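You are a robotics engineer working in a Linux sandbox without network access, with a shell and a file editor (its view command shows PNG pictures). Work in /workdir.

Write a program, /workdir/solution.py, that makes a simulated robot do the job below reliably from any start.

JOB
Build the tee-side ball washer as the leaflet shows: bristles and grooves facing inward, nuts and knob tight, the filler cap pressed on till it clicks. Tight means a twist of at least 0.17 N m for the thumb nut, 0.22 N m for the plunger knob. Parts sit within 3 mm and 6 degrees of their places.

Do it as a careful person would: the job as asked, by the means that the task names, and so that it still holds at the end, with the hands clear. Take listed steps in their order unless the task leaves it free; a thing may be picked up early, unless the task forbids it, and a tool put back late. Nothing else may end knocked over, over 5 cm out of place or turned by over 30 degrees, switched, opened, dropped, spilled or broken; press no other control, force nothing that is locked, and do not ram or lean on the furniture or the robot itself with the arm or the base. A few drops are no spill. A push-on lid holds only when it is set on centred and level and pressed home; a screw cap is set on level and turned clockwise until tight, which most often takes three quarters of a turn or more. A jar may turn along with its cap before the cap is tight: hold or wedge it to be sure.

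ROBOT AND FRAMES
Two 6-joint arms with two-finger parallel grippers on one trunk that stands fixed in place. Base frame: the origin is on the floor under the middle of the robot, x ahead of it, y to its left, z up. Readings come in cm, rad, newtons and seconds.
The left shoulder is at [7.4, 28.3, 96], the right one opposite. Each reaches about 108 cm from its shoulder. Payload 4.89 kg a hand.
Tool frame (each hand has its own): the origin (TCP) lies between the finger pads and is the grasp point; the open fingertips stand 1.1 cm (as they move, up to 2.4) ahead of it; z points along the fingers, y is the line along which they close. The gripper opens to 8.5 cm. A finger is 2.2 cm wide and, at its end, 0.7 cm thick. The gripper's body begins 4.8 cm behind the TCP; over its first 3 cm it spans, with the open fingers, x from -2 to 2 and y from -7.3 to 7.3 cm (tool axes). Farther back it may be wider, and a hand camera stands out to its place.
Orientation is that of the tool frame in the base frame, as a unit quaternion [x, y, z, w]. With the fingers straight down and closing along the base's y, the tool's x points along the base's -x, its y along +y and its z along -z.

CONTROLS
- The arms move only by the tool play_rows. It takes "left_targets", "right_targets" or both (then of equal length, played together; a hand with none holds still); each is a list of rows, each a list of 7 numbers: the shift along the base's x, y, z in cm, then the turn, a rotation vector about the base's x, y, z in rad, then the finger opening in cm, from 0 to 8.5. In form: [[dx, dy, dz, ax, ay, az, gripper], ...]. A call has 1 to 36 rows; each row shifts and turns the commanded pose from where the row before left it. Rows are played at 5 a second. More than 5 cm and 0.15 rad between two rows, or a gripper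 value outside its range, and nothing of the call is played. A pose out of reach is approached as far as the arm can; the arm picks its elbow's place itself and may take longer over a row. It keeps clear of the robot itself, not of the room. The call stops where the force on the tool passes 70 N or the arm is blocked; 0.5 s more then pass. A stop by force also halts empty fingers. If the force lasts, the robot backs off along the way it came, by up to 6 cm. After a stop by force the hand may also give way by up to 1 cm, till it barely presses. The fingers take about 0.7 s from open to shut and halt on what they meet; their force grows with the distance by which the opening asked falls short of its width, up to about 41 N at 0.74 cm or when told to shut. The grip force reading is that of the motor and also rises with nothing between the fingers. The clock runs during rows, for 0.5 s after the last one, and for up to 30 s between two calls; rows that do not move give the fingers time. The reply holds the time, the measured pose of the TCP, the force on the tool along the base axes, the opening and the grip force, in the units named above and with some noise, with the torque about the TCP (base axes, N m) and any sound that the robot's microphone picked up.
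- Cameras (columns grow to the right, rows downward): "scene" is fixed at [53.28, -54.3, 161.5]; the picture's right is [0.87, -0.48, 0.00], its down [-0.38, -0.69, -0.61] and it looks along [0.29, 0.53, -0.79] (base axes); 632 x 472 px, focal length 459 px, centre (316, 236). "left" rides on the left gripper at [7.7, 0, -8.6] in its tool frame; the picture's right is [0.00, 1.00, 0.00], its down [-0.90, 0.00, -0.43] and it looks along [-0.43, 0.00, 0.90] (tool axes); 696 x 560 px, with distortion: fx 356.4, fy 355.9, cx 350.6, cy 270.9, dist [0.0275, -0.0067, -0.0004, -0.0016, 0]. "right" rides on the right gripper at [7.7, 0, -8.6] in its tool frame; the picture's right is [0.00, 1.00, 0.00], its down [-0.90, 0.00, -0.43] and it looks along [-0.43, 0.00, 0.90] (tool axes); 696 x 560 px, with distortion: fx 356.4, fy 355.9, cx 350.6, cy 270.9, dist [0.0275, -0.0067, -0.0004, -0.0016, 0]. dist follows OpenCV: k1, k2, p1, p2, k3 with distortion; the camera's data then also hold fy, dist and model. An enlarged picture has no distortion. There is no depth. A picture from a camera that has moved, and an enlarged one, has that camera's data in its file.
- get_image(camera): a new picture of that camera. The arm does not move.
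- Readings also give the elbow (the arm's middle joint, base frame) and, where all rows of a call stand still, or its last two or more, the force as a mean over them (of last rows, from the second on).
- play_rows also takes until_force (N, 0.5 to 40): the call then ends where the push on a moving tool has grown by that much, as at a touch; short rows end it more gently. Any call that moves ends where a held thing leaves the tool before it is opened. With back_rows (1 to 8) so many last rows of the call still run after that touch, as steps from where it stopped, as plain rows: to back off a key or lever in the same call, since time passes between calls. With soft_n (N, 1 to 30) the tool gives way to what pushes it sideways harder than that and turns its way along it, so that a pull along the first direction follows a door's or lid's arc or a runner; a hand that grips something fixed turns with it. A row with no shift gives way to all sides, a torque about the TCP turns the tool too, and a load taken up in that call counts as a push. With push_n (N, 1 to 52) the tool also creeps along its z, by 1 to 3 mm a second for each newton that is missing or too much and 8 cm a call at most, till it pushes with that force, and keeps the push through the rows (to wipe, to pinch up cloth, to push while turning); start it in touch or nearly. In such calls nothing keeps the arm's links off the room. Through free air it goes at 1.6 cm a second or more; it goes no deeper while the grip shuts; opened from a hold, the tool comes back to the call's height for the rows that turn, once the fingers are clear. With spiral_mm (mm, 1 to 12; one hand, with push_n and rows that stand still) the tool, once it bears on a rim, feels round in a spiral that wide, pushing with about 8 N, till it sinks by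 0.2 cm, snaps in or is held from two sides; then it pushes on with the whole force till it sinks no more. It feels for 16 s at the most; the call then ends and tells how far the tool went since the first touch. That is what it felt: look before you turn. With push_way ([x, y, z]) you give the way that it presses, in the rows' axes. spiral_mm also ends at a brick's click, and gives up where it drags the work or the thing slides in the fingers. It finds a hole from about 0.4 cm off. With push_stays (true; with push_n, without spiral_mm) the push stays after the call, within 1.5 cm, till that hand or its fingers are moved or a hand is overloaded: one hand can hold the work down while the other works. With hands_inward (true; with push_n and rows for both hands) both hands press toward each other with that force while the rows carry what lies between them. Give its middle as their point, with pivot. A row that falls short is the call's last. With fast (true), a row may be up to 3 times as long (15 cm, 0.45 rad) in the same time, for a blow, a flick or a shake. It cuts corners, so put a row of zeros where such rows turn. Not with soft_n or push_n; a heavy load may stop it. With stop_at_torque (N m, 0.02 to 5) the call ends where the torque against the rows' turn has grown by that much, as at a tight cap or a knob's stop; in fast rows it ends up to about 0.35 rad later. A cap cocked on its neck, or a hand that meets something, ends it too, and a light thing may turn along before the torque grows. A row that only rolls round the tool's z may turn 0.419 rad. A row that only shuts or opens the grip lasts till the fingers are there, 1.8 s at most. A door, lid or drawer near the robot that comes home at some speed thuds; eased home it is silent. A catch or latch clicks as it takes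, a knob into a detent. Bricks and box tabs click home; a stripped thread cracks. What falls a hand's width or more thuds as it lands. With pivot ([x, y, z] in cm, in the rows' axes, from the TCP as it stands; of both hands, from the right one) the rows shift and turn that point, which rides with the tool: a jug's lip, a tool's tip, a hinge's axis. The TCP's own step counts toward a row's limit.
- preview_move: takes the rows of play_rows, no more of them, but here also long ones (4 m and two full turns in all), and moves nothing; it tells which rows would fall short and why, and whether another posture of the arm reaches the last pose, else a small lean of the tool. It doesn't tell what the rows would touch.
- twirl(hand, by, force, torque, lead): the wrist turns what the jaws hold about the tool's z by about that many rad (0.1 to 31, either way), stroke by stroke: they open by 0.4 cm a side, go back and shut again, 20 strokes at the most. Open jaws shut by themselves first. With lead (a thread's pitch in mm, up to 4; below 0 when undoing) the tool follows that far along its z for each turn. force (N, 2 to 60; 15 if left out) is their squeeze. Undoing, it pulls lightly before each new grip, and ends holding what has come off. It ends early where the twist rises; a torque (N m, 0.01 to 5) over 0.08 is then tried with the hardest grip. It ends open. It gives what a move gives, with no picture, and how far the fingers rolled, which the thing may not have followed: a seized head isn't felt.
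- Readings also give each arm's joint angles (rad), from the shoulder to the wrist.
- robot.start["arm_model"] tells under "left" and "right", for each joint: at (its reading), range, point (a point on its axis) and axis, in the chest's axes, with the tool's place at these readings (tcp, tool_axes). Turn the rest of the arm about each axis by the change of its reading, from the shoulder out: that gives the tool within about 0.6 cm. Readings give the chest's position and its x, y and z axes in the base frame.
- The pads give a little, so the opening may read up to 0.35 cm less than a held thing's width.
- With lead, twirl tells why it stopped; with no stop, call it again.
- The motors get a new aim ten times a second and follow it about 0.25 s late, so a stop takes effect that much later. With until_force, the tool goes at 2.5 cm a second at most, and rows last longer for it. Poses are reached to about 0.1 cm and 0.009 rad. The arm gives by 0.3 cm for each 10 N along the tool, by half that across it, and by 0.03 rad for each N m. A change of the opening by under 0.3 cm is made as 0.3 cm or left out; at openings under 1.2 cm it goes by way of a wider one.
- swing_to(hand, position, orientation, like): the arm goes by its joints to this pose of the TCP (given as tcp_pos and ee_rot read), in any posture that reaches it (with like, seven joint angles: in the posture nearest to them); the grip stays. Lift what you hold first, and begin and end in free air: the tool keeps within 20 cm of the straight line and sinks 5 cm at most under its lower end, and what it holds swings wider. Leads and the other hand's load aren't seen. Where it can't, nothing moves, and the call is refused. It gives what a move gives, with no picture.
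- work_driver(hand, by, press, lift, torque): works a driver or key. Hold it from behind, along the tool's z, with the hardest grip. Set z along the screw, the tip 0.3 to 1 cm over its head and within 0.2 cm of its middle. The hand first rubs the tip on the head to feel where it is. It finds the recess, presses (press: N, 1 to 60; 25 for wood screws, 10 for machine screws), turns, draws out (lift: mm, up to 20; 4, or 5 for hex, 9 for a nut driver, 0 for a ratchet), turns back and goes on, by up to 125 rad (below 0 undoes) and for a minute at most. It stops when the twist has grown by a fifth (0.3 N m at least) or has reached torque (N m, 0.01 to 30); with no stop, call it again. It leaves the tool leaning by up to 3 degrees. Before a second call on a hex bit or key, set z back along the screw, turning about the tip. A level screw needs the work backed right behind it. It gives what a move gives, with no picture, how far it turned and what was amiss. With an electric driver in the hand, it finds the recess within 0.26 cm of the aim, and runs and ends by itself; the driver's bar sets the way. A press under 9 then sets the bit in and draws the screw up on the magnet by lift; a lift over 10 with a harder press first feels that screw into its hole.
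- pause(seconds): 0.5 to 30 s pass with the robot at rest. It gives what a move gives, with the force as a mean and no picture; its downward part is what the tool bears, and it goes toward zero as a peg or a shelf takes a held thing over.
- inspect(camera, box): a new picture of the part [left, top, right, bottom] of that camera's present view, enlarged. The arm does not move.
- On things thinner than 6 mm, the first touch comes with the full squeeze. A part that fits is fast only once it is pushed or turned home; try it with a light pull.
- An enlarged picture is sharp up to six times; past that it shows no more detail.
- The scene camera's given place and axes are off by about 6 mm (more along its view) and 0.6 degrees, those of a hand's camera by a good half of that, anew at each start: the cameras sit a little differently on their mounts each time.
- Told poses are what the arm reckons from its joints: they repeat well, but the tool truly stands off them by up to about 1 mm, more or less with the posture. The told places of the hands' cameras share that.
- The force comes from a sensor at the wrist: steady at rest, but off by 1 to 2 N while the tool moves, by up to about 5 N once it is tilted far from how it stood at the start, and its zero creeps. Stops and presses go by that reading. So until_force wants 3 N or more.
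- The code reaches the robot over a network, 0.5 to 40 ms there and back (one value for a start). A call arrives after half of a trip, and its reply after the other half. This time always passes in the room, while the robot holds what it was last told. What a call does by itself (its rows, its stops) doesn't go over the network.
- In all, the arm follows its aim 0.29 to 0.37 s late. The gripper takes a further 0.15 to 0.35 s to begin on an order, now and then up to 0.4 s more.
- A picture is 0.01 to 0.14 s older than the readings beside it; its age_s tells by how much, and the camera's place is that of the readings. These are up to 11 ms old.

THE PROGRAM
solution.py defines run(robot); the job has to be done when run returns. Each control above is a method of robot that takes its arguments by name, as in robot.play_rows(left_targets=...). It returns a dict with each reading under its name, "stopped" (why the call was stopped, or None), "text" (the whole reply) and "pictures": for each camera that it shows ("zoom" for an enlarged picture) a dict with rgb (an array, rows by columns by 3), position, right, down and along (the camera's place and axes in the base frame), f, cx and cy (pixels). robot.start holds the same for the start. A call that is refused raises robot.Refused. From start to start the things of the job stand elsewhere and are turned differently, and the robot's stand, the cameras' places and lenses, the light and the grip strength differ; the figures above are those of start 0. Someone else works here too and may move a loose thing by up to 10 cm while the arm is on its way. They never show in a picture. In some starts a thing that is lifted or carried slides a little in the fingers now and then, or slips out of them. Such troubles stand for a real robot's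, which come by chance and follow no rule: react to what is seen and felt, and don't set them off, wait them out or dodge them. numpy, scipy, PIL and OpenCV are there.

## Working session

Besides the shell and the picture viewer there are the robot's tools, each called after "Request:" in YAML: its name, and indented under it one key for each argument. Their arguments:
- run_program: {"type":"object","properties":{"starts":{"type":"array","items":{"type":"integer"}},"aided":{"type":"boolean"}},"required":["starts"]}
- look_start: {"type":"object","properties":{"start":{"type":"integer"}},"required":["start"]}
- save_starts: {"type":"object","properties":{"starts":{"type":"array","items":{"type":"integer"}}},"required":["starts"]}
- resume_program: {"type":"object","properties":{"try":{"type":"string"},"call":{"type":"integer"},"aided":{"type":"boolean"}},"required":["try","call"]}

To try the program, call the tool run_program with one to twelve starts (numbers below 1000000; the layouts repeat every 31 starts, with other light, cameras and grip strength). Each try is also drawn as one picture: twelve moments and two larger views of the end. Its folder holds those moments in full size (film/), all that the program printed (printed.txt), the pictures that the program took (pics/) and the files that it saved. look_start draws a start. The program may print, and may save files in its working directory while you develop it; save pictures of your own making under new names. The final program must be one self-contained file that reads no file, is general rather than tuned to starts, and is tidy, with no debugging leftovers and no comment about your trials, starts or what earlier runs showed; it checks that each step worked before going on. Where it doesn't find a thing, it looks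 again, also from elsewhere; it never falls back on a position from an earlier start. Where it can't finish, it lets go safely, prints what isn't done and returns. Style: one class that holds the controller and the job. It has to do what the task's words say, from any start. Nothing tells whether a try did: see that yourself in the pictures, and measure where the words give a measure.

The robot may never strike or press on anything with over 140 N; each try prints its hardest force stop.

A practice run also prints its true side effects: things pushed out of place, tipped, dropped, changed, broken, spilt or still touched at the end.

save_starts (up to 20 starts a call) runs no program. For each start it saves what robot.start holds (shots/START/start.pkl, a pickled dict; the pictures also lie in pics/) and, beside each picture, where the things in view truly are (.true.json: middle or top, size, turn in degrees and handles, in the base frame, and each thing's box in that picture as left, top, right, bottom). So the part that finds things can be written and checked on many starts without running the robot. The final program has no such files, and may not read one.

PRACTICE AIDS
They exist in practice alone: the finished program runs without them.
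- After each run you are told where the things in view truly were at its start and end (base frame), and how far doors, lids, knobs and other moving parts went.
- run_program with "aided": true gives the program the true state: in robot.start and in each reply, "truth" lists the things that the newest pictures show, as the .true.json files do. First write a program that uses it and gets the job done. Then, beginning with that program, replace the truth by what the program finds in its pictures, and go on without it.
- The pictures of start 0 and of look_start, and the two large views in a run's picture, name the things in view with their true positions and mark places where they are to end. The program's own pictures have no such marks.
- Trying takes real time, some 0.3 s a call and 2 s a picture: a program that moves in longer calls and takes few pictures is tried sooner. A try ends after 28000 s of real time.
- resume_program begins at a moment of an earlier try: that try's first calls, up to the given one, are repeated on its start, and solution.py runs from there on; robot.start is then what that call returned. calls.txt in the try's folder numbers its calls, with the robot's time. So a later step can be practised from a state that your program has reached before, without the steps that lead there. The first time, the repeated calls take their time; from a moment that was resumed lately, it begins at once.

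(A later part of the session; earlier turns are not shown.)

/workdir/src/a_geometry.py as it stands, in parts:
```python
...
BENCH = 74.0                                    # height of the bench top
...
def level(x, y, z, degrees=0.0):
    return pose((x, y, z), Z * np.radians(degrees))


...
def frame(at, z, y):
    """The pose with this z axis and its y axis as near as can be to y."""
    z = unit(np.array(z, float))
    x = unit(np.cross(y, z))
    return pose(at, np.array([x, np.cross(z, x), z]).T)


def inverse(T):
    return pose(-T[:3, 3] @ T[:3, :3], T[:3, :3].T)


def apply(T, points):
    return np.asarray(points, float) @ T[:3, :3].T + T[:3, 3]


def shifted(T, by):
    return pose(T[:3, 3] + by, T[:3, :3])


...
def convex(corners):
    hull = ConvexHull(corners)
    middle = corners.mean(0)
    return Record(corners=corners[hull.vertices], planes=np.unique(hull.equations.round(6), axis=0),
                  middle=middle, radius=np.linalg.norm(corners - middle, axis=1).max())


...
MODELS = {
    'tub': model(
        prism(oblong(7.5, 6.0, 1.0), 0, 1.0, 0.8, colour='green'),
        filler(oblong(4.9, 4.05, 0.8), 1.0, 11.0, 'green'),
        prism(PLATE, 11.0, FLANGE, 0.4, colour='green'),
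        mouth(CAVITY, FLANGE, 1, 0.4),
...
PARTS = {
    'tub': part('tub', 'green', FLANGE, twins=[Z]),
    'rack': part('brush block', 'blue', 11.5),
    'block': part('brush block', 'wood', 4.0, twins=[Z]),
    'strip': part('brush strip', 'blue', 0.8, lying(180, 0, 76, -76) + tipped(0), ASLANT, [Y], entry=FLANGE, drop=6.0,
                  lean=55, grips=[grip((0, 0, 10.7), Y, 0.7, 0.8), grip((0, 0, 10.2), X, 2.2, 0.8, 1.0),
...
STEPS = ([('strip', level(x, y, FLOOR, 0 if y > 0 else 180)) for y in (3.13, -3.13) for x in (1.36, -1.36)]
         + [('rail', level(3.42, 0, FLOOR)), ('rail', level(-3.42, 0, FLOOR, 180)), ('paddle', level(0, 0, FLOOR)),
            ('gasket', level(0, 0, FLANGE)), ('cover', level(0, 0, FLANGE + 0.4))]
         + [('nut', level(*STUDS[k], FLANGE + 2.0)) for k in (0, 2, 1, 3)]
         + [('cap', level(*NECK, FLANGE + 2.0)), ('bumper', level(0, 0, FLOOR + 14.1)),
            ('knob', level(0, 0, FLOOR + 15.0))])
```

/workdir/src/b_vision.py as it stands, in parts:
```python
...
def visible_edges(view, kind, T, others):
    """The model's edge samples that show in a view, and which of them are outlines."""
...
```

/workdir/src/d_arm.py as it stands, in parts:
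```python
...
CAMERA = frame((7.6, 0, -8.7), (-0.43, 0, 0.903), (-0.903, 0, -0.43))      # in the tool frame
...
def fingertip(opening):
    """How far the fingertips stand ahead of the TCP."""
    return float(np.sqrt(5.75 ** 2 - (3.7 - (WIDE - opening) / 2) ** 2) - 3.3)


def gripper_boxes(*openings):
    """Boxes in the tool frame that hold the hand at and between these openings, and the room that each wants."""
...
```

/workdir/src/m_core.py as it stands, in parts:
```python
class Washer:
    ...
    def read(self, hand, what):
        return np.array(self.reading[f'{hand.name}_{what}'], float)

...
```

View /tmp/m.png

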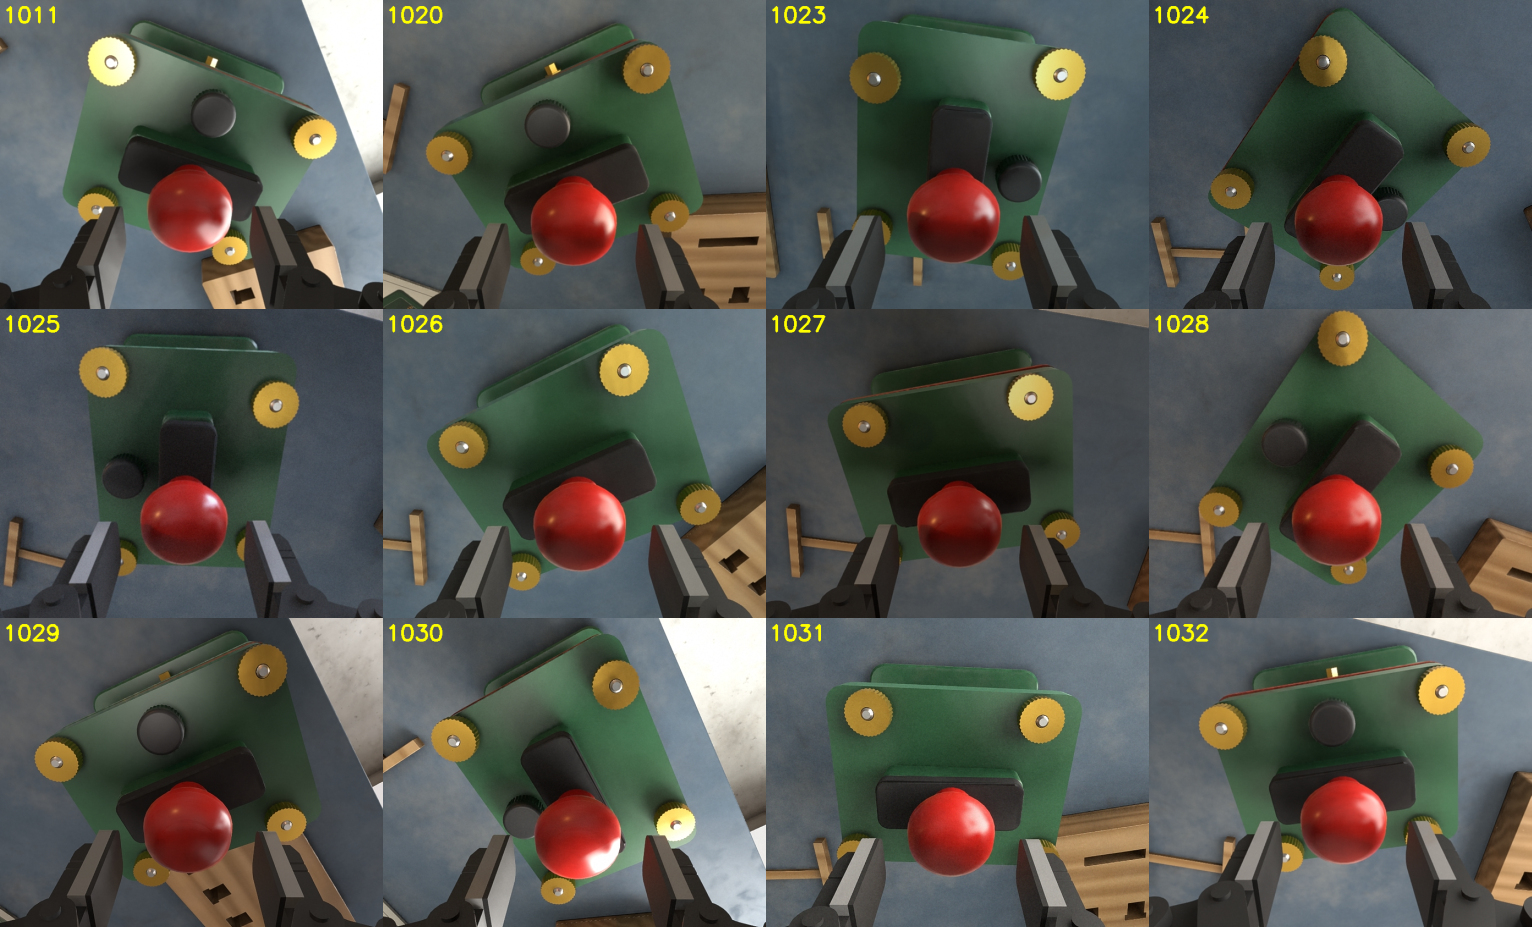

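```bash
cd /workdir && cat dev/L; grep -n "STEP\|calibrate" runs/032_start1024/log.txt | cut -c1-170 | head -16; awk '/STEP gasket/,/STEP nut/' runs/032_start1024/log.txt | grep -v "fit gasket.*f0\.[0-4]" | cut -c1-175 | awk 'NR<400' | grep -v "fit cover.* f0\.[0-5]" | awk '!(/fit (gasket|cover)/ && c[$4 $5]++>1)'
```

```text
#!/bin/bash
awk -v a=$2 -v b=$3 '{n=substr($1,2)+0} n>=a&&n<=b' /workdir/runs/$1*/log.txt | grep -v "SAVED\|EXC in" | sed -E 's/^\[([0-9]+) [0-9]+s\/[0-9]+\] +/\1 /; s/  +/ /g; s/([0-9]\.[0-9]{3})[0-9]+/\1/g' | cut -c1-${4:-190}
3:[17 29s/42] calibrate right [71.34 12.15 74.  ] yaw 132.9 tilt 0.0 [ 0.111 -0.279  0.039] [-4.148 -5.983  2.647]
6:[28 52s/71] calibrate left [71.33 12.15 74.  ] yaw 133.0 tilt 0.0 [-0.047 -0.265  0.482] [ 2.169  7.515 -3.406]
57:[66 153s/253] calibrate left [69.77  5.45 74.  ] yaw 144.7 tilt 0.0 [-0.012 -0.303  0.5  ] [ 0.302  6.932 -6.979]
60:[66 153s/254] STEP strip
102:[85 195s/302] STEP strip
144:[106 235s/349] STEP strip
186:[126 268s/390] STEP strip
228:[144 299s/429] STEP rail
270:[163 338s/487] STEP rail
312:[184 377s/546] STEP paddle
354:[204 411s/589] STEP gasket
403:[240 487s/698] STEP cover
513:[398 730s/1053] STEP nut
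559:[436 969s/1517] STEP nut
604:[473 1173s/1923] STEP nut
650:[514 1380s/2312] STEP nut
[204 411s/589] STEP gasket
[209 421s/600]    recognise gasket [207, 209] [ 84.08 -16.21  75.2 ] yaw -95.7 tilt 7.8 found 0.98 n 327 ev 1.52 ov 0.76 1.0s
[209 421s/600]   located gasket 
[209 421s/623]   picks gasket right tool [ 88.13 -19.07  78.26] yaw -94.4 tilt 170.3 w 1.79 op 3.79 cost 5.0 13.7s
[211 442s/637]    fit gasket 211 [ 84.1  -16.26  75.19] y-95.8 f0.94 n130 d [ 0.02 -0.05 -0.01] [ 0.1  0.1 -0.1]
[215 448s/643]   took gasket [88.19, -19.16, 80.74] F [-0.8, -0.8, -0.3] T [0.09, -0.17, -0.02] op 1.8 gf 21.1 
[215 448s/643] SAVED fetched
[216 448s/644]    fit gasket 216 [ 84.11 -16.31  77.68] y-95.8 f0.93 n111 d [-0.05 -0.06 -0.01] [-0.2  0.   0.4]
[216 448s/644]    fit gasket 216 [ 84.11 -16.31  77.68] y-95.8 f0.93 n111 d [-0.05 -0.06 -0.01] [-0.2  0.   0.4]
[216 448s/645]   in_hand [-2.025  4.611  2.962] [-13.9   0.  -55.6] op 1.8
[216 448s/645]    load 
[218 455s/656]    fit gasket 218 [73.5   2.72 93.19] y145.0 f0.96 n110 d [-0.01  0.05 -0.01] [0.  0.1 0.3]
[218 455s/656]    fit gasket 218 [73.51  2.72 93.19] y145.0 f0.96 n110 d [ 0.01 -0.02  0.  ] [-0.  -0.  -0.1]
[218 455s/657]   in_hand [-2.047  4.603  2.962] [-13.9   0.  -55.6] op 1.8
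[218 455s/657]    load 
[219 455s/660]    fit tub 219 [69.77  5.45 74.  ] y144.1 f0.92 n170 d [-0.02  0.01 -0.  ] [-0.1  0.  -0.7]
[229 470s/680] SAVED put on
[231 473s/683]    fit tub 231 [69.8   5.46 74.01] y144.6 f0.92 n105 d [0.03 0.   0.01] [0.  0.1 0.5]
[231 473s/683]    fit gasket 231 [69.81  5.4  85.97] y144.2 f0.86 n97 d [-0.01 -0.05  0.17] [ 0.1  0.6 -0.3]
[231 473s/683]    fit gasket 231 [69.81  5.31 85.8 ] y144.3 f0.98 n60 d [-0.01 -0.14  0.  ] [-0.  -0.  -0.2]
[231 473s/683]   gauge gasket 0.23 
[236 483s/694]    > rows r until_force=10 [74.38, 2.04, 88.57] F [-1.1, -0.2, 1.8] T [0.03, -0.1, 0.02] op 0.0 gf 10.9 stopped in row 14 TOUCH 
[240 487s/698]    fit tub 240 [69.79  5.45 74.  ] y144.5 f0.93 n134 d [-0.03 -0.   -0.  ] [ 0.1  0.1 -0.1]
[240 487s/698]    fit gasket 240 [69.81  5.4  85.98] y144.2 f0.87 n100 d [-0.   -0.04  0.18] [ 0.1  0.7 -0.3]
[240 487s/698]    fit gasket 240 [69.8   5.31 85.8 ] y144.4 f1.00 n60 d [-0.   -0.13  0.  ] [-0.  -0.  -0.1]
[240 487s/698]   gauge gasket 0.24 
[240 487s/698] SAVED done gasket
[240 487s/698] STEP cover
[245 498s/709]    recognise cover [243, 245] [70.28 64.08 74.03] yaw -62.9 tilt 0.2 found 0.87 n 434 ev 1.75 ov 0.85 1.1s
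[245 498s/709]   located cover 
[245 498s/710]   picks cover left tool [70.28 64.08 78.35] yaw -62.9 tilt 180.0 w 2.6 op 3.3 cost 2.2 0.6s
[247 502s/714]    fit cover 247 [70.3  64.11 74.02] y-63.0 f0.89 n169 d [0.02 0.04 0.02] [ 0.1 -0.1 -0. ]
[252 509s/720]   took cover [70.26, 64.13, 80.88] F [0.1, -0.2, -2.4] T [0.01, 0.03, 0.02] op 2.55 gf 21.3 
[252 509s/720] SAVED fetched
[253 509s/721]    fit cover 253 [70.35 64.09 76.54] y-62.6 f0.95 n140 d [ 0.07 -0.03  0.  ] [ 0.  -0.2  0.3]
[253 509s/721]    fit cover 253 [70.35 64.09 76.54] y-62.6 f0.95 n140 d [ 0.07 -0.03  0.  ] [ 0.  -0.2  0.3]
[253 509s/723]   in_hand [ 0.069 -0.051  4.344] [ -0.1   0.2 -57.3] op 2.55
[253 509s/723]    load 
[255 516s/734]    fit cover 255 [75.46  1.32 93.23] y144.6 f0.91 n140 d [-0.06 -0.02  0.  ] [0.1 0.3 0.2]
[255 516s/734]    fit cover 255 [75.46  1.31 93.24] y144.6 f0.91 n140 d [ 0.02 -0.01  0.  ] [ 0.1  0.2 -0.1]
[255 516s/736]   in_hand [ 0.048 -0.045  4.345] [ -0.4   0.1 -57.3] op 2.55
[255 516s/736]    load 
[256 516s/738]    fit tub 256 [70.17  5.47 74.  ] y144.5 f0.64 n22 d [0.36 0.03 0.  ] [ 0.  0. -0.]
[258 520s/742]    > rows l until_force=5 [70.23, 5.5, 94.99] F [0.4, -0.4, -1.6] T [0.04, 0.08, 0.02] op 2.55 gf 21.1 stopped in row 5  TOUCH 
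[260 524s/747]    > rows l until_force=5 [70.23, 5.5, 94.97] F [0.3, -0.5, -1.9] T [0.07, 0.05, 0.02] op 2.55 gf 20.7 stopped in row 11 TOUCH 
[264 529s/754]    > rows l until_force=5 [70.3, 5.47, 95.01] F [0.0, -0.2, -1.4] T [0.01, -0.01, 0.01] op 2.55 gf 21.1 stopped in row 11 TOUCH 
[267 534s/759]    > rows l until_force=5 [70.13, 5.59, 95.0] F [-0.1, -0.4, -1.3] T [0.04, -0.02, 0.01] op 2.55 gf 20.5 stopped in row 11 TOUCH 
[271 542s/770]    > rows l until_force=5 [70.25, 5.44, 93.49] F [0.3, -0.7, -1.6] T [0.08, 0.05, 0.04] op 2.55 gf 21.1 stopped in row 26 TOUCH 
[274 547s/777]    > rows l until_force=5 [70.34, 5.54, 95.01] F [0.2, -0.5, -1.4] T [0.08, 0.04, 0.02] op 2.55 gf 20.2 stopped in row 11 TOUCH 
[279 553s/785]    > rows l until_force=5 [70.24, 5.5, 95.0] F [0.1, -0.4, -1.4] T [0.06, 0.01, 0.0] op 2.55 gf 20.8 stopped in row 11 TOUCH 
[284 559s/792]    > rows l until_force=5 [70.29, 5.58, 95.01] F [0.3, -0.5, -1.0] T [0.05, 0.05, 0.03] op 2.55 gf 20.9 stopped in row 9  TOUCH 
[287 567s/802]    > rows l until_force=5 [70.28, 5.3, 93.47] F [0.0, -0.4, -1.0] T [0.06, -0.01, 0.01] op 2.55 gf 21.2 stopped in row 27 TOUCH 
[290 572s/808]    > rows l until_force=5 [70.46, 5.48, 94.99] F [0.0, -0.6, -1.4] T [0.07, -0.01, 0.03] op 2.55 gf 20.2 stopped in row 11 TOUCH 
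[295 581s/821]    > rows l until_force=5 [70.06, 5.56, 93.45] F [0.2, -0.3, -1.3] T [0.0, 0.07, 0.0] op 2.55 gf 20.8 stopped in row 27 TOUCH 
[298 586s/828]    > rows l until_force=5 [70.13, 5.64, 95.0] F [0.1, -0.3, -0.9] T [0.01, 0.02, 0.02] op 2.55 gf 21.0 stopped in row 11 TOUCH 
[302 594s/839]    > rows l until_force=5 [70.13, 5.36, 93.47] F [0.0, -0.3, -1.2] T [0.05, 0.0, 0.02] op 2.55 gf 20.6 stopped in row 27 TOUCH 
[305 599s/845]    > rows l until_force=5 [70.29, 5.65, 95.0] F [-0.1, -0.1, -1.1] T [-0.01, -0.01, 0.02] op 2.55 gf 20.4 stopped in row 11 TOUCH 
[307 600s/847]    fit cover 307 [70.25  5.65 93.11] y144.3 f0.93 n141 d [-0.09  0.    0.  ] [0.2 0.7 0.5]
[307 600s/847]    fit cover 307 [70.25  5.65 93.12] y144.3 f0.91 n141 d [-0.03  0.02  0.  ] [0.  0.5 0.3]
[307 600s/848]   in_hand [ 0.083 -0.049  4.346] [ -0.8   0.3 -57.3] op 2.55
[307 600s/848]    load 
[309 603s/853]    fit cover 309 [75.75  1.32 93.18] y144.8 f0.93 n139 d [-0.12 -0.02  0.  ] [0.2 0.7 0.5]
[309 603s/853]    fit cover 309 [75.75  1.32 93.18] y144.8 f0.91 n139 d [-0.03 -0.02  0.  ] [-0.1  0.1 -0. ]
[309 603s/854]   in_hand [ 0.097 -0.081  4.347] [ -0.8   0.2 -57.3] op 2.55
[309 603s/854]    load 
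[310 603s/856]    fit tub 310 [70.12  5.41 74.  ] y144.4 f0.60 n10 d [-0.05 -0.06 -0.  ] [ 0.  -0.  -0.1]
[315 612s/867]    > rows l until_force=5 [70.16, 5.41, 93.45] F [-0.2, -0.7, -0.9] T [0.08, 0.06, 0.02] op 2.55 gf 21.0 stopped in row 11 TOUCH 
[318 617s/874]    > rows l until_force=5 [70.27, 5.38, 93.45] F [0.0, -0.3, -1.0] T [0.02, -0.01, 0.01] op 2.55 gf 21.1 stopped in row 12 TOUCH 
[321 621s/881]    > rows l until_force=5 [70.1, 5.48, 93.48] F [0.2, -0.4, -1.1] T [0.06, 0.03, 0.01] op 2.55 gf 21.0 stopped in row 12 TOUCH 
[325 626s/889]    > rows l until_force=5 [70.19, 5.31, 93.46] F [0.2, 0.0, -1.1] T [0.0, 0.04, 0.01] op 2.55 gf 21.0 stopped in row 10 TOUCH 
[328 631s/896]    > rows l until_force=5 [70.32, 5.46, 93.47] F [0.0, 0.0, -1.2] T [0.01, 0.02, 0.01] op 2.55 gf 21.4 stopped in row 11 TOUCH 
[331 635s/903]    > rows l until_force=5 [70.1, 5.35, 93.45] F [0.0, 0.0, -1.0] T [0.0, 0.01, -0.01] op 2.55 gf 21.1 stopped in row 10 TOUCH 
[334 640s/910]    > rows l until_force=5 [70.2, 5.52, 93.45] F [0.0, 0.0, -1.1] T [-0.01, 0.02, 0.02] op 2.55 gf 21.2 stopped in row 11 TOUCH 
[337 644s/917]    > rows l until_force=5 [70.26, 5.28, 93.46] F [0.3, -0.3, -1.2] T [0.05, 0.05, 0.01] op 2.55 gf 20.9 stopped in row 11 TOUCH 
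[342 651s/927]    > rows l until_force=5 [70.35, 5.39, 93.46] F [0.3, -0.2, -1.0] T [0.0, 0.06, 0.03] op 2.55 gf 20.7 stopped in row 11 TOUCH 
[345 655s/933]    > rows l until_force=5 [70.06, 5.44, 93.45] F [0.3, -0.2, -0.9] T [0.02, 0.06, 0.03] op 2.55 gf 20.9 stopped in row 11 TOUCH 
[350 662s/943]    > rows l until_force=5 [70.16, 5.65, 93.45] F [0.2, -0.7, -1.2] T [0.08, 0.03, 0.01] op 2.55 gf 20.8 stopped in row 11 TOUCH 
[354 667s/951]    > rows l until_force=5 [70.13, 5.31, 93.46] F [0.3, -0.2, -1.0] T [0.03, 0.05, 0.03] op 2.55 gf 20.9 stopped in row 12 TOUCH 
[359 674s/961]    > rows l until_force=5 [70.33, 5.6, 93.46] F [0.2, -0.2, -1.1] T [0.0, 0.06, 0.02] op 2.55 gf 20.8 stopped in row 11 TOUCH 
[364 680s/969]    > rows l until_force=5 [70.36, 5.28, 93.43] F [0.2, -0.1, -1.2] T [0.0, 0.04, 0.02] op 2.55 gf 20.6 stopped in row 10 TOUCH 
[369 687s/980]    > rows l until_force=5 [70.09, 5.56, 93.45] F [0.2, -0.3, -1.3] T [0.02, 0.03, 0.04] op 2.55 gf 21.2 stopped in row 11 TOUCH 
[373 692s/988]    > rows l until_force=5 [70.21, 5.24, 93.46] F [0.2, -0.1, -1.3] T [-0.01, 0.03, 0.04] op 2.55 gf 20.5 stopped in row 12 TOUCH 
[376 697s/996]    > rows l until_force=5 [70.39, 5.52, 93.43] F [-0.1, -0.1, -0.9] T [-0.01, 0.0, 0.03] op 2.55 gf 20.5 stopped in row 11 TOUCH 
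[379 701s/1003]    > rows l until_force=5 [70.0, 5.31, 93.43] F [0.2, 0.0, -0.8] T [-0.02, 0.04, 0.01] op 2.55 gf 21.1 stopped in row 11 TOUCH 
[382 706s/1010]    > rows l until_force=5 [70.21, 5.63, 93.46] F [0.5, -0.2, -1.2] T [0.02, 0.1, 0.02] op 2.55 gf 20.3 stopped in row 12 TOUCH 
[387 712s/1020]    > rows l until_force=5 [70.37, 5.27, 93.45] F [0.5, -0.4, -1.0] T [0.02, 0.08, 0.03] op 2.55 gf 20.5 stopped in row 11 TOUCH 
[390 717s/1029]    > rows l until_force=5 [70.43, 5.39, 93.45] F [0.1, -0.1, -1.1] T [-0.01, 0.01, 0.0] op 2.55 gf 20.7 stopped in row 12 TOUCH 
[396 729s/1051] SAVED put on
[398 730s/1053]    fit tub 398 [69.77  5.43 73.99] y144.8 f0.82 n78 d [-0.34  0.02 -0.01] [0.  0.1 0.4]
[398 730s/1053]    fit cover 398 [69.84  5.5  86.25] y144.4 f0.90 n159 d [0.05 0.07 0.05] [-0.3  0.4 -0.4]
[398 730s/1053]    fit cover 398 [69.86  5.51 86.2 ] y144.5 f0.88 n159 d [0.07 0.08 0.  ] [-0.   0.  -0.3]
[398 730s/1053]   gauge cover 0.09 
[398 730s/1053] SAVED done cover
[398 730s/1053] STEP nut
```

```bash
cd /workdir && cat > dev/v21.py <<'EOF'
exec(open('/workdir/dev/lib.py').read())
tub=level(70,5,BENCH,0)
def count(kind,hold,aside,up,flip,done):
    things=[Record(kind=k,pose=tub@s) for k,s in STEPS[:done]]
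    seat=tub@[s for k,s in STEPS if k==kind][0]
    P=shifted(seat,Z*(PARTS[kind].entry-(seat[2,3]-BENCH)+2.5))
    G=frame(apply(P,hold.at)+Z*(fingertip(hold.width)-hold.depth),-Z,hold.across*flip)
    in_hand=inverse(G)@P
    front=apply(in_hand,MODELS[kind].corners)[:,0].max()
    a=front if aside is None else min(front,aside)
    top=max(0,17.7-PARTS[kind].entry-1)
    T=shifted(G,Z*(top+up)-a*G[:3,0])
    v=Record(told=T@CAMERA,mount=Record(error=np.eye(4)),f=np.array([356.,356]),centre=np.array([350,271.]),size=np.array([696,560]))
    v.hidden=[([convex(c) for c in gripper_boxes(hold.width).corners[5:]],T,0.06),(MODELS[kind].solids,T@in_hand,0.06)]
    e,o=visible_edges(v,'tub',tub,things)
    return f'{o.sum():3d}/{len(e):3d}'
for kind,done,holds in (('cover',8,(0,1)),('gasket',7,(0,1,2,6,7))):
    for h in holds:
        for flip in (1,-1):
            print(kind,h,flip,'|',' | '.join(' '.join(count(kind,PARTS[kind].grips[h],a,up,flip,done) for a in (None,6,5,4.3,3.5,2.5)) for up in (0,3)))
EOF
python dev/v21.py
```

```text
cover 0 1 |  27/ 49  36/ 48  72/ 76  73/ 77  56/ 62  61/ 61 |  42/ 64  55/ 69  72/ 76  73/ 77  56/ 62  62/ 62
cover 0 -1 |  27/ 49  36/ 48  72/ 76  73/ 77  56/ 62  61/ 61 |  42/ 64  55/ 69  72/ 76  73/ 77  56/ 62  62/ 62
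cover 1 1 |  78/ 90  78/ 90  80/ 90  78/100  88/ 98  94/100 |  78/ 92  78/ 92  80/ 90  78/100  88/ 98  96/104
cover 1 -1 |  78/ 90  78/ 90  82/ 92  76/ 98  88/ 98  94/100 |  78/ 92  78/ 92  82/ 92  76/ 98  88/ 98  96/104
gasket 0 1 | 100/112 116/127 153/154 184/193 167/178 166/171 | 120/136 130/143 178/179 179/180 167/173 168/175
gasket 0 -1 | 100/112 116/127 153/154 184/193 167/178 166/171 | 120/136 130/143 178/179 179/180 167/173 168/175
gasket 1 1 | 193/195 193/195 193/195 192/192 197/197 179/203 | 206/211 206/211 206/211 210/213 202/202 205/222
gasket 1 -1 |  59/ 62  71/ 79  68/ 76  86/ 94 109/118 111/123 |  58/ 62  67/ 67  82/ 90 102/110 102/111 113/125
gasket 2 1 |  59/ 62  71/ 79  68/ 76  86/ 94 109/118 111/123 |  58/ 62  67/ 67  82/ 90 102/110 102/111 113/125
gasket 2 -1 | 193/195 193/195 193/195 192/192 197/197 179/203 | 206/211 206/211 206/211 210/213 202/202 205/222
gasket 6 1 | 182/190 182/190 189/196 187/207 203/210 209/216 | 154/164 154/164 161/168 181/201 202/209 212/217
gasket 6 -1 | 183/191 183/191 191/198 186/206 182/189 211/218 | 153/163 153/163 161/168 181/201 180/187 211/216
gasket 7 1 |  58/ 64  92/102 110/126 165/176 177/188 168/185 |  57/ 67  81/ 92 150/166 184/192 176/186 169/186
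gasket 7 -1 | 229/250 229/250 229/250 229/250 227/247 225/262 | 199/220 199/220 199/220 199/220 201/222 225/262
```

```bash
cd /workdir && grep "calibrate " runs/032_start1031/log.txt | cut -c1-150; awk '/STEP cover/,/STEP cap/' runs/032_start1031/log.txt | grep -v "SAVED\|EXC\|load $\|located\|picks\|recognise\|in_hand" | sed -E 's/^\[([0-9]+) [0-9]+s\/[0-9]+\] +/\1 /; s/  +/ /g; s/ F \[.*TOUCH/ TOUCH/; s/ F \[.* gf / /' | awk '!(/fit nut/ && c[$4]++>0)' | cut -c1-130
```

```text
[17 30s/51] calibrate right [84.56 -8.14 74.  ] yaw 89.4 tilt 0.0 [ 0.181 -0.179  0.035] [-2.602 -5.506 -5.298]
[28 54s/86] calibrate left [84.59 -8.12 74.  ] yaw 89.4 tilt 0.0 [-0.234 -0.046 -0.08 ] [ 1.208 -0.11  -2.984]
[97 229s/337] calibrate left [72.1  -4.26 74.  ] yaw 84.4 tilt 0.0 [-0.271  0.068 -0.059] [ 6.383  1.558 -4.897]
265 STEP cover
271 fit cover 271 [ 76.9 -60.81 74.02] y-117.3 f0.94 n170 d [0. 0.01 0.02] [-0.4 -0.4 0.1]
274 took cover [76.84, -60.73, 80.83] 21.4 
275 fit cover 275 [ 76.89 -60.78 76.51] y-117.2 f0.96 n139 d [ 0.03 -0. 0. ] [ 0.2 -0.2 0.1]
275 fit cover 275 [ 76.89 -60.78 76.51] y-117.2 f0.96 n139 d [ 0.03 -0. 0. ] [ 0.2 -0.2 0.1]
275 fit cover 275 [ 76.89 -60.78 76.53] y-117.2 f0.98 n139 d [0.03 0. 0.03] [ 0.1 -0.1 0.1]
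275 fit cover 275 [ 76.89 -60.78 76.52] y-117.2 f0.97 n139 d [0.03 0. 0.31] [ 0.1 -0.2 0.1]
275 fit cover 275 [ 76.83 -60.75 76.06] y-117.2 f0.64 n140 d [-0.02 0.03 0.16] [ 1.8 -0.9 0.1]
275 fit cover 275 [ 76.83 -60.81 75.59] y-117.4 f0.48 n141 d [-0.03 -0.03 -0.02] [ 0.6 -0.4 -0. ]
275 fit cover 275 [ 76.8 -60.83 75.45] y-117.5 f0.51 n140 d [-0.06 -0.05 0.15] [-0.4 0.2 -0.2]
275 fit cover 275 [ 76.89 -60.93 74.89] y-117.2 f0.46 n148 d [ 0.04 -0.15 -0.12] [-0. -0.1 0.1]
275 fit cover 275 [ 76.8 -60.91 74.69] y-117.4 f0.41 n147 d [-0.05 -0.13 -0.02] [-0.3 0.1 -0. ]
275 fit cover 275 [ 76.82 -60.91 74.29] y-117.3 f0.42 n156 d [-0.04 -0.13 -0.12] [ 1.2 -0.7 -0. ]
275 fit cover 275 [ 76.83 -60.96 74.17] y-117.5 f0.47 n155 d [-0.03 -0.18 0.06] [ 0.3 -0.3 -0.2]
275 fit cover 275 [ 76.78 -60.96 73.86] y-117.6 f0.36 n162 d [-0.08 -0.17 0.05] [-0.7 0.4 -0.3]
275 fit cover 275 [ 76.8 -61.01 73.46] y-117.4 f0.36 n166 d [-0.06 -0.23 -0.04] [-0. -0. -0.]
277 fit cover 277 [72.94 2.48 93.22] y83.6 f0.94 n140 d [-0.01 0.01 0.01] [-0. 0.1 0.1]
277 fit cover 277 [72.94 2.48 93.22] y83.6 f0.94 n140 d [0.02 0.02 0.01] [0.2 0. 0. ]
277 fit cover 277 [72.94 2.48 93.26] y83.7 f0.91 n140 d [-0.01 -0. 0.04] [-0. 0.1 0.1]
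277 fit cover 277 [72.94 2.48 93.25] y83.7 f0.91 n140 d [-0.01 -0. 0.33] [-0. 0.1 0.1]
277 fit cover 277 [72.94 2.44 92.82] y83.3 f0.63 n140 d [-0.01 -0.04 0.2 ] [-2.8 0.3 -0.2]
277 fit cover 277 [72.99 2.53 92.26] y82.8 f0.46 n143 d [ 0.04 0.05 -0.06] [ 0.7 0. -0.7]
277 fit cover 277 [72.94 2.59 92.1 ] y83.9 f0.47 n140 d [-0.01 0.11 0.08] [ 0.6 -0.1 0.4]
277 fit cover 277 [73.03 2.56 91.73] y83.0 f0.54 n143 d [0.08 0.08 0.02] [ 0.9 -0.1 -0.5]
277 fit cover 277 [72.96 2.55 91.5 ] y83.4 f0.43 n143 d [0.01 0.07 0.09] [ 1.2 -0.1 -0.2]
277 fit cover 277 [72.98 2.48 91.12] y83.6 f0.37 n153 d [ 0.03 -0. 0. ] [-1. 0.1 0.1]
277 fit cover 277 [73. 2.58 90.87] y83.8 f0.36 n160 d [0.05 0.11 0.05] [ 0.8 -0.1 0.3]
277 fit cover 277 [72.88 2.53 90.47] y82.4 f0.39 n160 d [-0.07 0.05 -0.05] [ 0.7 -0. -1.1]
277 fit cover 277 [72.93 2.55 90.27] y84.0 f0.38 n165 d [-0.02 0.07 0.06] [ 1.6 -0.2 0.5]
278 fit tub 278 [72.02 -4.31 74. ] y84.4 f1.00 n19 d [-0.07 -0.05 -0. ] [0. 0. 0.7]
288 fit tub 288 [72.03 -4.1 74. ] y84.5 f0.69 n55 d [0.01 0.21 0. ] [ 0. -0. 0.1]
288 fit cover 288 [72.04 -4.19 86.07] y84.1 f0.74 n157 d [ 0.02 -0.09 -0.13] [ 0.6 -0.5 -0.4]
288 fit cover 288 [71.99 -4.13 86.31] y84.6 f0.61 n157 d [-0.04 -0.03 -0.29] [1. 0.6 0.1]
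288 fit cover 288 [72.04 -4.11 86.89] y84.8 f0.48 n162 d [ 0.02 -0. -0.11] [ 0.1 -1.3 0.3]
288 fit cover 288 [72.02 -4.09 87.49] y84.8 f0.43 n160 d [-0.01 0.02 0.09] [0.2 1.3 0.3]
288 fit cover 288 [72.04 -4.14 87.55] y84.7 f0.50 n173 d [ 0.01 -0.03 -0.25] [-0.8 1.5 0.2]
288 fit cover 288 [72.02 -4.12 88.27] y84.1 f0.32 n152 d [ 0. -0.01 0.07] [-1.1 0.6 -0.4]
288 fit cover 288 [72.04 -4.11 88.58] y84.8 f0.40 n148 d [ 0.02 -0. -0.02] [-0.5 0.8 0.3]
288 fit cover 288 [72.02 -4.07 88.97] y86.2 f0.41 n143 d [ 0. 0.03 -0.03] [0.6 0.2 1.7]
288 fit cover 288 [72.04 -4.11 89.29] y83.6 f0.34 n140 d [ 0.01 -0. -0.11] [ 0.6 -0.6 -0.9]
288 fit cover 288 [72. -4.27 86.2 ] y84.2 f0.82 n163 d [-0.03 -0.16 0. ] [ 0. 0. -0.3]
288 gauge cover -0.06 
288 STEP nut
294 fit nut 294 [ 64.5 -54.6 74. ] y1.1 f0.86 n64 d [ 0.04 0.01 -0. ] [ 0.2 -0. 0.3]
300 took nut [64.45, -54.65, 79.33] 21.0 
301 fit nut 301 [ 64.5 -54.67 76.53] y1.1 f1.00 n39 d [ 0.02 0. -0. ] [-0. -0. 0.]
303 fit nut 303 [69.13 1.21 93.21] y54.3 f1.00 n39 d [ 0.04 -0. -0. ] [ 0. -0. 0.]
304 fit cover 304 [71.95 -4.33 86.27] y84.4 f0.92 n155 d [-0.05 -0.06 0.07] [-0. -0. 0.3]
308 > rows r until_force=5 [67.95, 0.65, 91.9] TOUCH 
312 > rows r until_force=5 [67.91, 0.55, 91.9] TOUCH 
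315 > rows r until_force=5 [68.0, 0.69, 91.91] TOUCH 
318 > rows r until_force=5 [67.81, 0.59, 91.9] TOUCH 
321 > rows r until_force=5 [68.08, 0.48, 91.23] TOUCH 
322 > rows r until_force=5 [68.08, 0.48, 91.23] TOUCH 
326 fit cover 326 [71.92 -4.31 86.26] y84.5 f0.97 n115 d [-0.02 0.02 0.06] [-0. 0. 0.1]
326 fit nut 326 [68. 0.64 87.76] y84.8 f0.52 n60 d [ 0.01 -0.01 -0.04] [0. 0. 0.]
326 gauge nut 0.71 
328 > twirl r by=15.0 force=15 torque=0.26 lead=1.0 [68.14, 0.5, 91.07] 0.0 fingers rolled: 14.992 | strokes: 6
330 fit cover 330 [71.95 -4.32 86.25] y84.6 f0.96 n113 d [ 0.02 -0.02 0.05] [-0. 0. 0.1]
330 fit nut 330 [68.01 0.63 88.19] y84.9 f0.30 n63 d [-0. -0. 0.39] [ 0. -0. -0.]
330 gauge nut 0.51 
335 > twirl r by=15.0 force=15 torque=0.26 lead=1.0 [68.14, 0.48, 90.9] 0.0 fingers rolled: 14.992 | strokes: 6
337 fit cover 337 [71.92 -4.29 86.24] y84.8 f0.94 n82 d [-0.03 0.04 0.04] [-0.1 0. 0.2]
337 fit nut 337 [68.05 0.63 88.16] y85.2 f0.98 n64 d [ 0.09 -0.02 0.36] [0. 0. 0.1]
337 gauge nut 0.36 
339 > twirl r by=15.0 force=15 torque=0.26 lead=1.0 [68.1, 0.52, 90.95] 0.0 fingers rolled: 11.694 | strokes: 9 | stopped: the twi
341 fit cover 341 [71.88 -4.31 86.26] y84.6 f0.95 n124 d [-0.04 -0.02 0.06] [-0. -0. -0.1]
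341 fit nut 341 [68. 0.5 87.98] y85.1 f0.98 n60 d [ 0.05 -0.14 0.18] [0. 0. 0.1]
341 gauge nut 0.18 
341 STEP nut
347 fit nut 347 [ 67.17 -23.99 74. ] y1.9 f0.94 n64 d [ 0.02 -0.01 -0. ] [ 0.2 -0. -0.2]
350 took nut [67.17, -24.02, 79.14] 20.8 
351 fit nut 351 [ 67.18 -24.03 76.48] y1.9 f1.00 n43 d [ 0.02 -0.01 -0. ] [ 0. -0. 0.]
353 fit nut 353 [76.76 -9.95 93.18] y9.7 f1.00 n44 d [ 0. 0.01 -0. ] [-0. 0. 0.]
354 fit cover 354 [71.86 -4.26 86.25] y84.7 f0.94 n194 d [-0.02 0.05 0.05] [ 0. -0.1 0. ]
358 > rows r until_force=5 [75.62, -10.12, 91.77] TOUCH 
362 > rows r until_force=5 [75.49, -10.24, 91.75] TOUCH 
366 > rows r until_force=5 [75.73, -10.12, 91.77] TOUCH 
369 > rows r until_force=5 [75.64, -10.07, 91.76] TOUCH 
372 > rows r until_force=5 [75.53, -10.29, 91.79] TOUCH 
375 > rows r until_force=5 [75.71, -10.06, 91.78] TOUCH 
379 > rows r until_force=5 [75.75, -10.31, 91.05] TOUCH 
380 > rows r until_force=5 [75.75, -10.31, 91.05] TOUCH 
384 fit cover 384 [71.87 -4.28 86.23] y84.7 f0.91 n171 d [ 0.02 -0.02 0.03] [ 0. -0. 0.]
384 fit nut 384 [ 75.66 -10.17 87.77] y85.3 f0.38 n63 d [ 0. 0.01 -0.03] [0. 0. 0.2]
384 gauge nut 0.67 
386 > twirl r by=15.0 force=15 torque=0.26 lead=1.0 [75.72, -10.32, 91.05] 0.0 fingers rolled: 14.992 | strokes: 6
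388 fit cover 388 [71.9 -4.23 86.21] y84.9 f0.89 n133 d [0.02 0.05 0.01] [0. 0. 0.1]
388 fit nut 388 [ 75.71 -10.14 88.12] y85.2 f0.35 n63 d [ 0.02 -0.02 0.32] [ 0. 0. -0.]
388 gauge nut 0.57 
390 > twirl r by=15.0 force=15 torque=0.26 lead=1.0 [75.71, -10.33, 91.03] 0.0 fingers rolled: 14.992 | strokes: 6
392 fit cover 392 [71.92 -4.26 86.22] y84.9 f0.85 n132 d [ 0.02 -0.03 0.02] [-0. 0.1 0. ]
392 fit nut 392 [ 75.72 -10.2 88.17] y85.3 f0.98 n63 d [ 0.01 -0.04 0.37] [0. 0. 0.1]
392 gauge nut 0.37 
394 > twirl r by=15.0 force=15 torque=0.26 lead=1.0 [75.77, -10.34, 91.01] 0.1 fingers rolled: 8.552 | strokes: 5 | stopped: the t
396 fit cover 396 [71.88 -4.28 86.23] y84.8 f0.85 n164 d [-0.04 -0.03 0.03] [ 0. -0. -0.1]
396 fit nut 396 [ 75.7 -10.32 87.85] y85.1 f0.98 n58 d [ 0.04 -0.14 0.05] [ 0. 0. -0.]
396 gauge nut 0.05 
396 STEP nut
402 fit nut 402 [ 97.44 -39.48 74. ] y-0.7 f0.36 n64 d [ 0.02 -0.01 0. ] [-0.1 -0.1 -0.1]
402 TROUBLE RuntimeError('the thumb nut is not where it was') @ take < fetch < put_on < fit_part
415 stock 2.1s [406, 407, 409, 410] tub [72. -4.2 81.5] 85/0; block [88.3 17. 76. ] -83/0; knob [ 83.2 -41.8 76.8] -0/3; bumper [ 
415 STEP nut
422 fit nut 422 [65.69 17.7 74. ] y-0.4 f0.89 n64 d [ 0.11 -0.03 -0. ] [0. 0.2 0.1]
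425 took nut [65.75, 17.71, 79.22] 20.7 
426 fit nut 426 [65.72 17.67 76.56] y-0.4 f0.92 n38 d [ 0.01 -0.04 -0. ] [ 0. 0. -0.]
428 fit nut 428 [68.22 -8.98 93.2 ] y-35.0 f0.93 n40 d [ 0.02 -0.05 -0. ] [0. 0. 0.]
429 fit cover 429 [71.96 -4.26 86.24] y84.9 f0.88 n154 d [-0.04 0.15 0.04] [0.1 0. 0.4]
433 > rows l until_force=5 [67.3, -8.11, 91.77] TOUCH 
438 > rows l until_force=5 [67.21, -8.1, 91.76] TOUCH 
442 > rows l until_force=5 [67.3, -8.21, 91.06] TOUCH 
443 > rows l until_force=5 [67.3, -8.21, 91.06] TOUCH 
447 fit cover 447 [71.94 -4.24 86.24] y84.6 f0.92 n105 d [-0.02 0.02 0.04] [ 0. 0. -0.3]
447 fit nut 447 [67.22 -8.1 87.59] y85.0 f0.12 n64 d [-0.01 -0. -0.21] [ 0. -0. -0.]
447 gauge nut 0.78 
449 > twirl l by=15.0 force=15 torque=0.26 lead=1.0 [67.22, -8.22, 91.09] 0.0 fingers rolled: 14.992 | strokes: 6
451 fit cover 451 [71.89 -4.18 86.22] y84.9 f0.89 n143 d [-0.05 0.06 0.02] [-0. 0. 0.3]
451 fit nut 451 [67.19 -8.15 88.16] y85.3 f0.92 n64 d [-0.01 -0.09 0.36] [ 0. -0. 0.1]
451 gauge nut 0.36 
454 > twirl l by=15.0 force=15 torque=0.26 lead=1.0 [67.29, -8.18, 90.82] 0.0 fingers rolled: 14.992 | strokes: 6
456 fit cover 456 [71.88 -4.23 86.24] y84.4 f0.90 n123 d [-0.01 -0.05 0.04] [-0. 0. -0.5]
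456 fit nut 456 [67.23 -8.16 88.03] y84.8 f0.95 n61 d [ 0.07 -0.1 0.23] [0. 0. 0.]
456 gauge nut 0.23 
460 > twirl l by=15.0 force=15 torque=0.26 lead=1.0 [67.23, -8.17, 90.46] 0.1 fingers rolled: 11.292 | strokes: 10
462 fit cover 462 [71.82 -4.23 86.22] y84.5 f0.83 n124 d [-0.06 -0.01 0.02] [-0. -0. 0.]
462 fit nut 462 [67.17 -8.12 87.93] y84.9 f0.92 n59 d [ 0.07 -0.05 0.13] [0. 0. 0.1]
462 gauge nut 0.13 
466 > twirl l by=15.0 force=15 torque=0.26 lead=1.0 [67.17, -8.2, 90.68] 0.1 fingers rolled: 0.716 | strokes: 2 | stopped: the twi
468 fit cover 468 [71.83 -4.24 86.22] y84.2 f0.93 n132 d [ 0.01 -0. 0.02] [-0. -0. -0.3]
468 fit nut 468 [67.13 -8.09 87.98] y84.5 f0.95 n64 d [ 0.05 -0.04 0.18] [ 0. 0. -0.]
468 gauge nut 0.18 
468 STEP nut
475 fit nut 475 [100.56 -33.2 74. ] y-0.9 f0.91 n64 d [0.04 0.04 0. ] [ 0. 0.1 -0.2]
478 took nut [100.57, -33.15, 79.31] 20.6 
479 fit nut 479 [100.52 -33.2 76.55] y-0.9 f1.00 n42 d [-0.01 -0.01 -0. ] [ 0. 0. -0.]
479 parking [ 76.8 -25.6 74. ] yaw -60.9 tilt 0.0 lift 0.00 cost 1.6
481 fit nut 481 [ 76.81 -25.66 76.95] y-60.7 f1.00 n42 d [-0.03 0. -0.01] [ 0. -0. -0.]
490 fit nut 490 [ 76.85 -25.63 74. ] y-1.5 f0.94 n64 d [ 0.04 0. -0. ] [-0. 0. -0.2]
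493 took nut [76.83, -25.59, 79.19] 21.2 
494 fit nut 494 [ 76.8 -25.64 76.49] y-1.5 f0.98 n44 d [-0.03 -0.03 -0. ] [ 0. -0. -0.]
496 fit nut 496 [77.74 1.79 93.21] y24.2 f1.00 n44 d [ 0.02 -0. -0. ] [ 0. -0. -0.]
497 fit cover 497 [71.82 -4.25 86.22] y84.0 f0.95 n140 d [-0.01 -0.02 0.02] [-0. -0.1 -0.1]
501 > rows r until_force=5 [76.65, 1.24, 91.82] TOUCH 
504 > rows r until_force=5 [76.49, 1.19, 91.8] TOUCH 
507 > rows r until_force=5 [76.72, 1.2, 91.79] TOUCH 
510 > rows r until_force=5 [76.51, 1.28, 91.82] TOUCH 
515 > rows r until_force=5 [76.68, 1.11, 91.8] TOUCH 
518 > rows r until_force=5 [76.58, 1.25, 91.8] TOUCH 
521 > rows r until_force=5 [76.66, 1.14, 91.8] TOUCH 
524 > rows r until_force=5 [76.46, 1.23, 91.81] TOUCH 
528 > rows r until_force=5 [76.5, 1.09, 91.79] TOUCH 
531 > rows r until_force=5 [76.73, 1.32, 91.8] TOUCH 
534 > rows r until_force=5 [76.8, 1.16, 91.78] TOUCH 
538 > rows r until_force=5 [76.49, 1.31, 91.79] TOUCH 
542 > rows r until_force=5 [76.73, 1.01, 91.09] TOUCH 
543 > rows r until_force=5 [76.73, 1.01, 91.09] TOUCH 
547 fit cover 547 [71.81 -4.25 86.23] y84.2 f0.97 n130 d [-0.01 0. 0.03] [-0. -0.1 0.2]
547 fit nut 547 [76.61 1.2 87.87] y84.7 f0.44 n64 d [-0. -0.01 0.07] [ 0. -0. 0.1]
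547 TROUBLE RuntimeError('the thumb nut is not on its seat') @ gauge < screw_down < fit_part
560 stock 1.5s [551, 552, 554, 555] tub [72. -4.2 81.5] 84/0; block [88.3 17. 76. ] -83/0; knob [ 83.1 -41.8 77. ] 0/3; bumper [ 9
560 STEP nut
562 fit cover 562 [71.81 -4.22 86.23] y84.3 f0.85 n78 d [-0.11 0.17 0.03] [-0. 0. 0.3]
562 fit nut 562 [76.63 1.23 87.91] y84.6 f0.31 n62 d [ 0.01 -0. 0.11] [0. 0. 0.]
562 gauge nut 0.88 
564 > twirl r by=15.0 force=15 torque=0.26 lead=1.0 [76.68, 1.04, 91.31] 0.1 fingers rolled: 14.992 | strokes: 6
566 fit cover 566 [71.87 -4.22 86.22] y84.4 f0.92 n79 d [0.06 0. 0.02] [-0. 0. 0.2]
566 fit nut 566 [76.63 1.22 87.84] y84.7 f0.41 n59 d [-0.02 -0.03 0.04] [ 0. -0. -0.1]
566 gauge nut 0.69 
570 > twirl r by=15.0 force=15 torque=0.26 lead=1.0 [76.71, 1.01, 91.15] 0.1 fingers rolled: 14.992 | strokes: 6
572 fit cover 572 [71.83 -4.24 86.22] y84.4 f0.94 n127 d [-0.04 -0.02 0.02] [-0. 0. -0.1]
572 fit nut 572 [76.62 1.08 88.16] y84.7 f0.97 n63 d [ 0. -0.14 0.36] [ 0. 0. -0.]
572 gauge nut 0.36 
574 > twirl r by=15.0 force=15 torque=0.26 lead=1.0 [76.74, 1.03, 90.9] 0.1 fingers rolled: 7.627 | strokes: 5 | stopped: the twis
576 fit cover 576 [71.83 -4.21 86.23] y84.2 f0.79 n67 d [0.01 0.03 0.03] [-0. 0. -0.1]
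576 fit nut 576 [76.73 1.22 88.08] y85.0 f0.84 n63 d [ 0.09 -0.02 0.28] [0. 0. 0.4]
576 gauge nut 0.28 
578 > twirl r by=15.0 force=15 torque=0.26 lead=1.0 [76.77, 1.03, 91.02] 0.1 fingers rolled: 7.016 | strokes: 8 | stopped: the twi
580 fit cover 580 [71.83 -4.22 86.24] y84.1 f0.95 n129 d [-0. -0.01 0.04] [-0. -0.1 -0.2]
580 fit nut 580 [76.67 1.18 87.94] y84.4 f0.43 n60 d [ 0.02 -0.04 0.14] [0. 0. 0.]
580 TROUBLE RuntimeError('the thumb nut is not on its seat') @ gauge < screw_down < fit_part
593 stock 1.5s [584, 585, 587, 588] tub [71.9 -4.2 81.5] 84/0; block [88.3 17. 76. ] -83/0; knob [ 83.1 -41.8 77.1] 1/3; bumper [ 
593 STEP nut
595 fit cover 595 [71.86 -4.22 86.24] y84.1 f0.84 n91 d [-0.02 0.17 0.04] [-0. 0. 0.4]
595 fit nut 595 [76.77 1.18 88.11] y84.4 f0.83 n64 d [ 0.1 -0.05 0.31] [ 0. 0. -0.]
595 gauge nut 0.33 
597 > twirl r by=15.0 force=15 torque=0.26 lead=1.0 [76.75, 1.05, 91.02] 0.1 fingers rolled: 7.994 | strokes: 8
599 fit cover 599 [71.87 -4.23 86.21] y84.3 f0.95 n118 d [ 0.01 -0.01 0.01] [-0. 0. 0.2]
599 fit nut 599 [76.66 1.1 88.05] y84.9 f0.88 n64 d [-0.01 -0.14 0.25] [0. 0. 0.2]
599 gauge nut 0.25 
601 > twirl r by=15.0 force=15 torque=0.26 lead=1.0 [76.82, 1.02, 90.59] 0.1 fingers rolled: 0.716 | strokes: 2 | stopped: the twi
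603 fit cover 603 [71.85 -4.21 86.21] y84.3 f0.90 n125 d [-0.01 0.02 0.01] [ 0. 0. -0.]
603 fit nut 603 [76.67 1.1 88. ] y84.6 f0.87 n61 d [ 0.01 -0.16 0.2 ] [ 0. 0. -0.1]
603 gauge nut 0.20 
603 STEP cap
```

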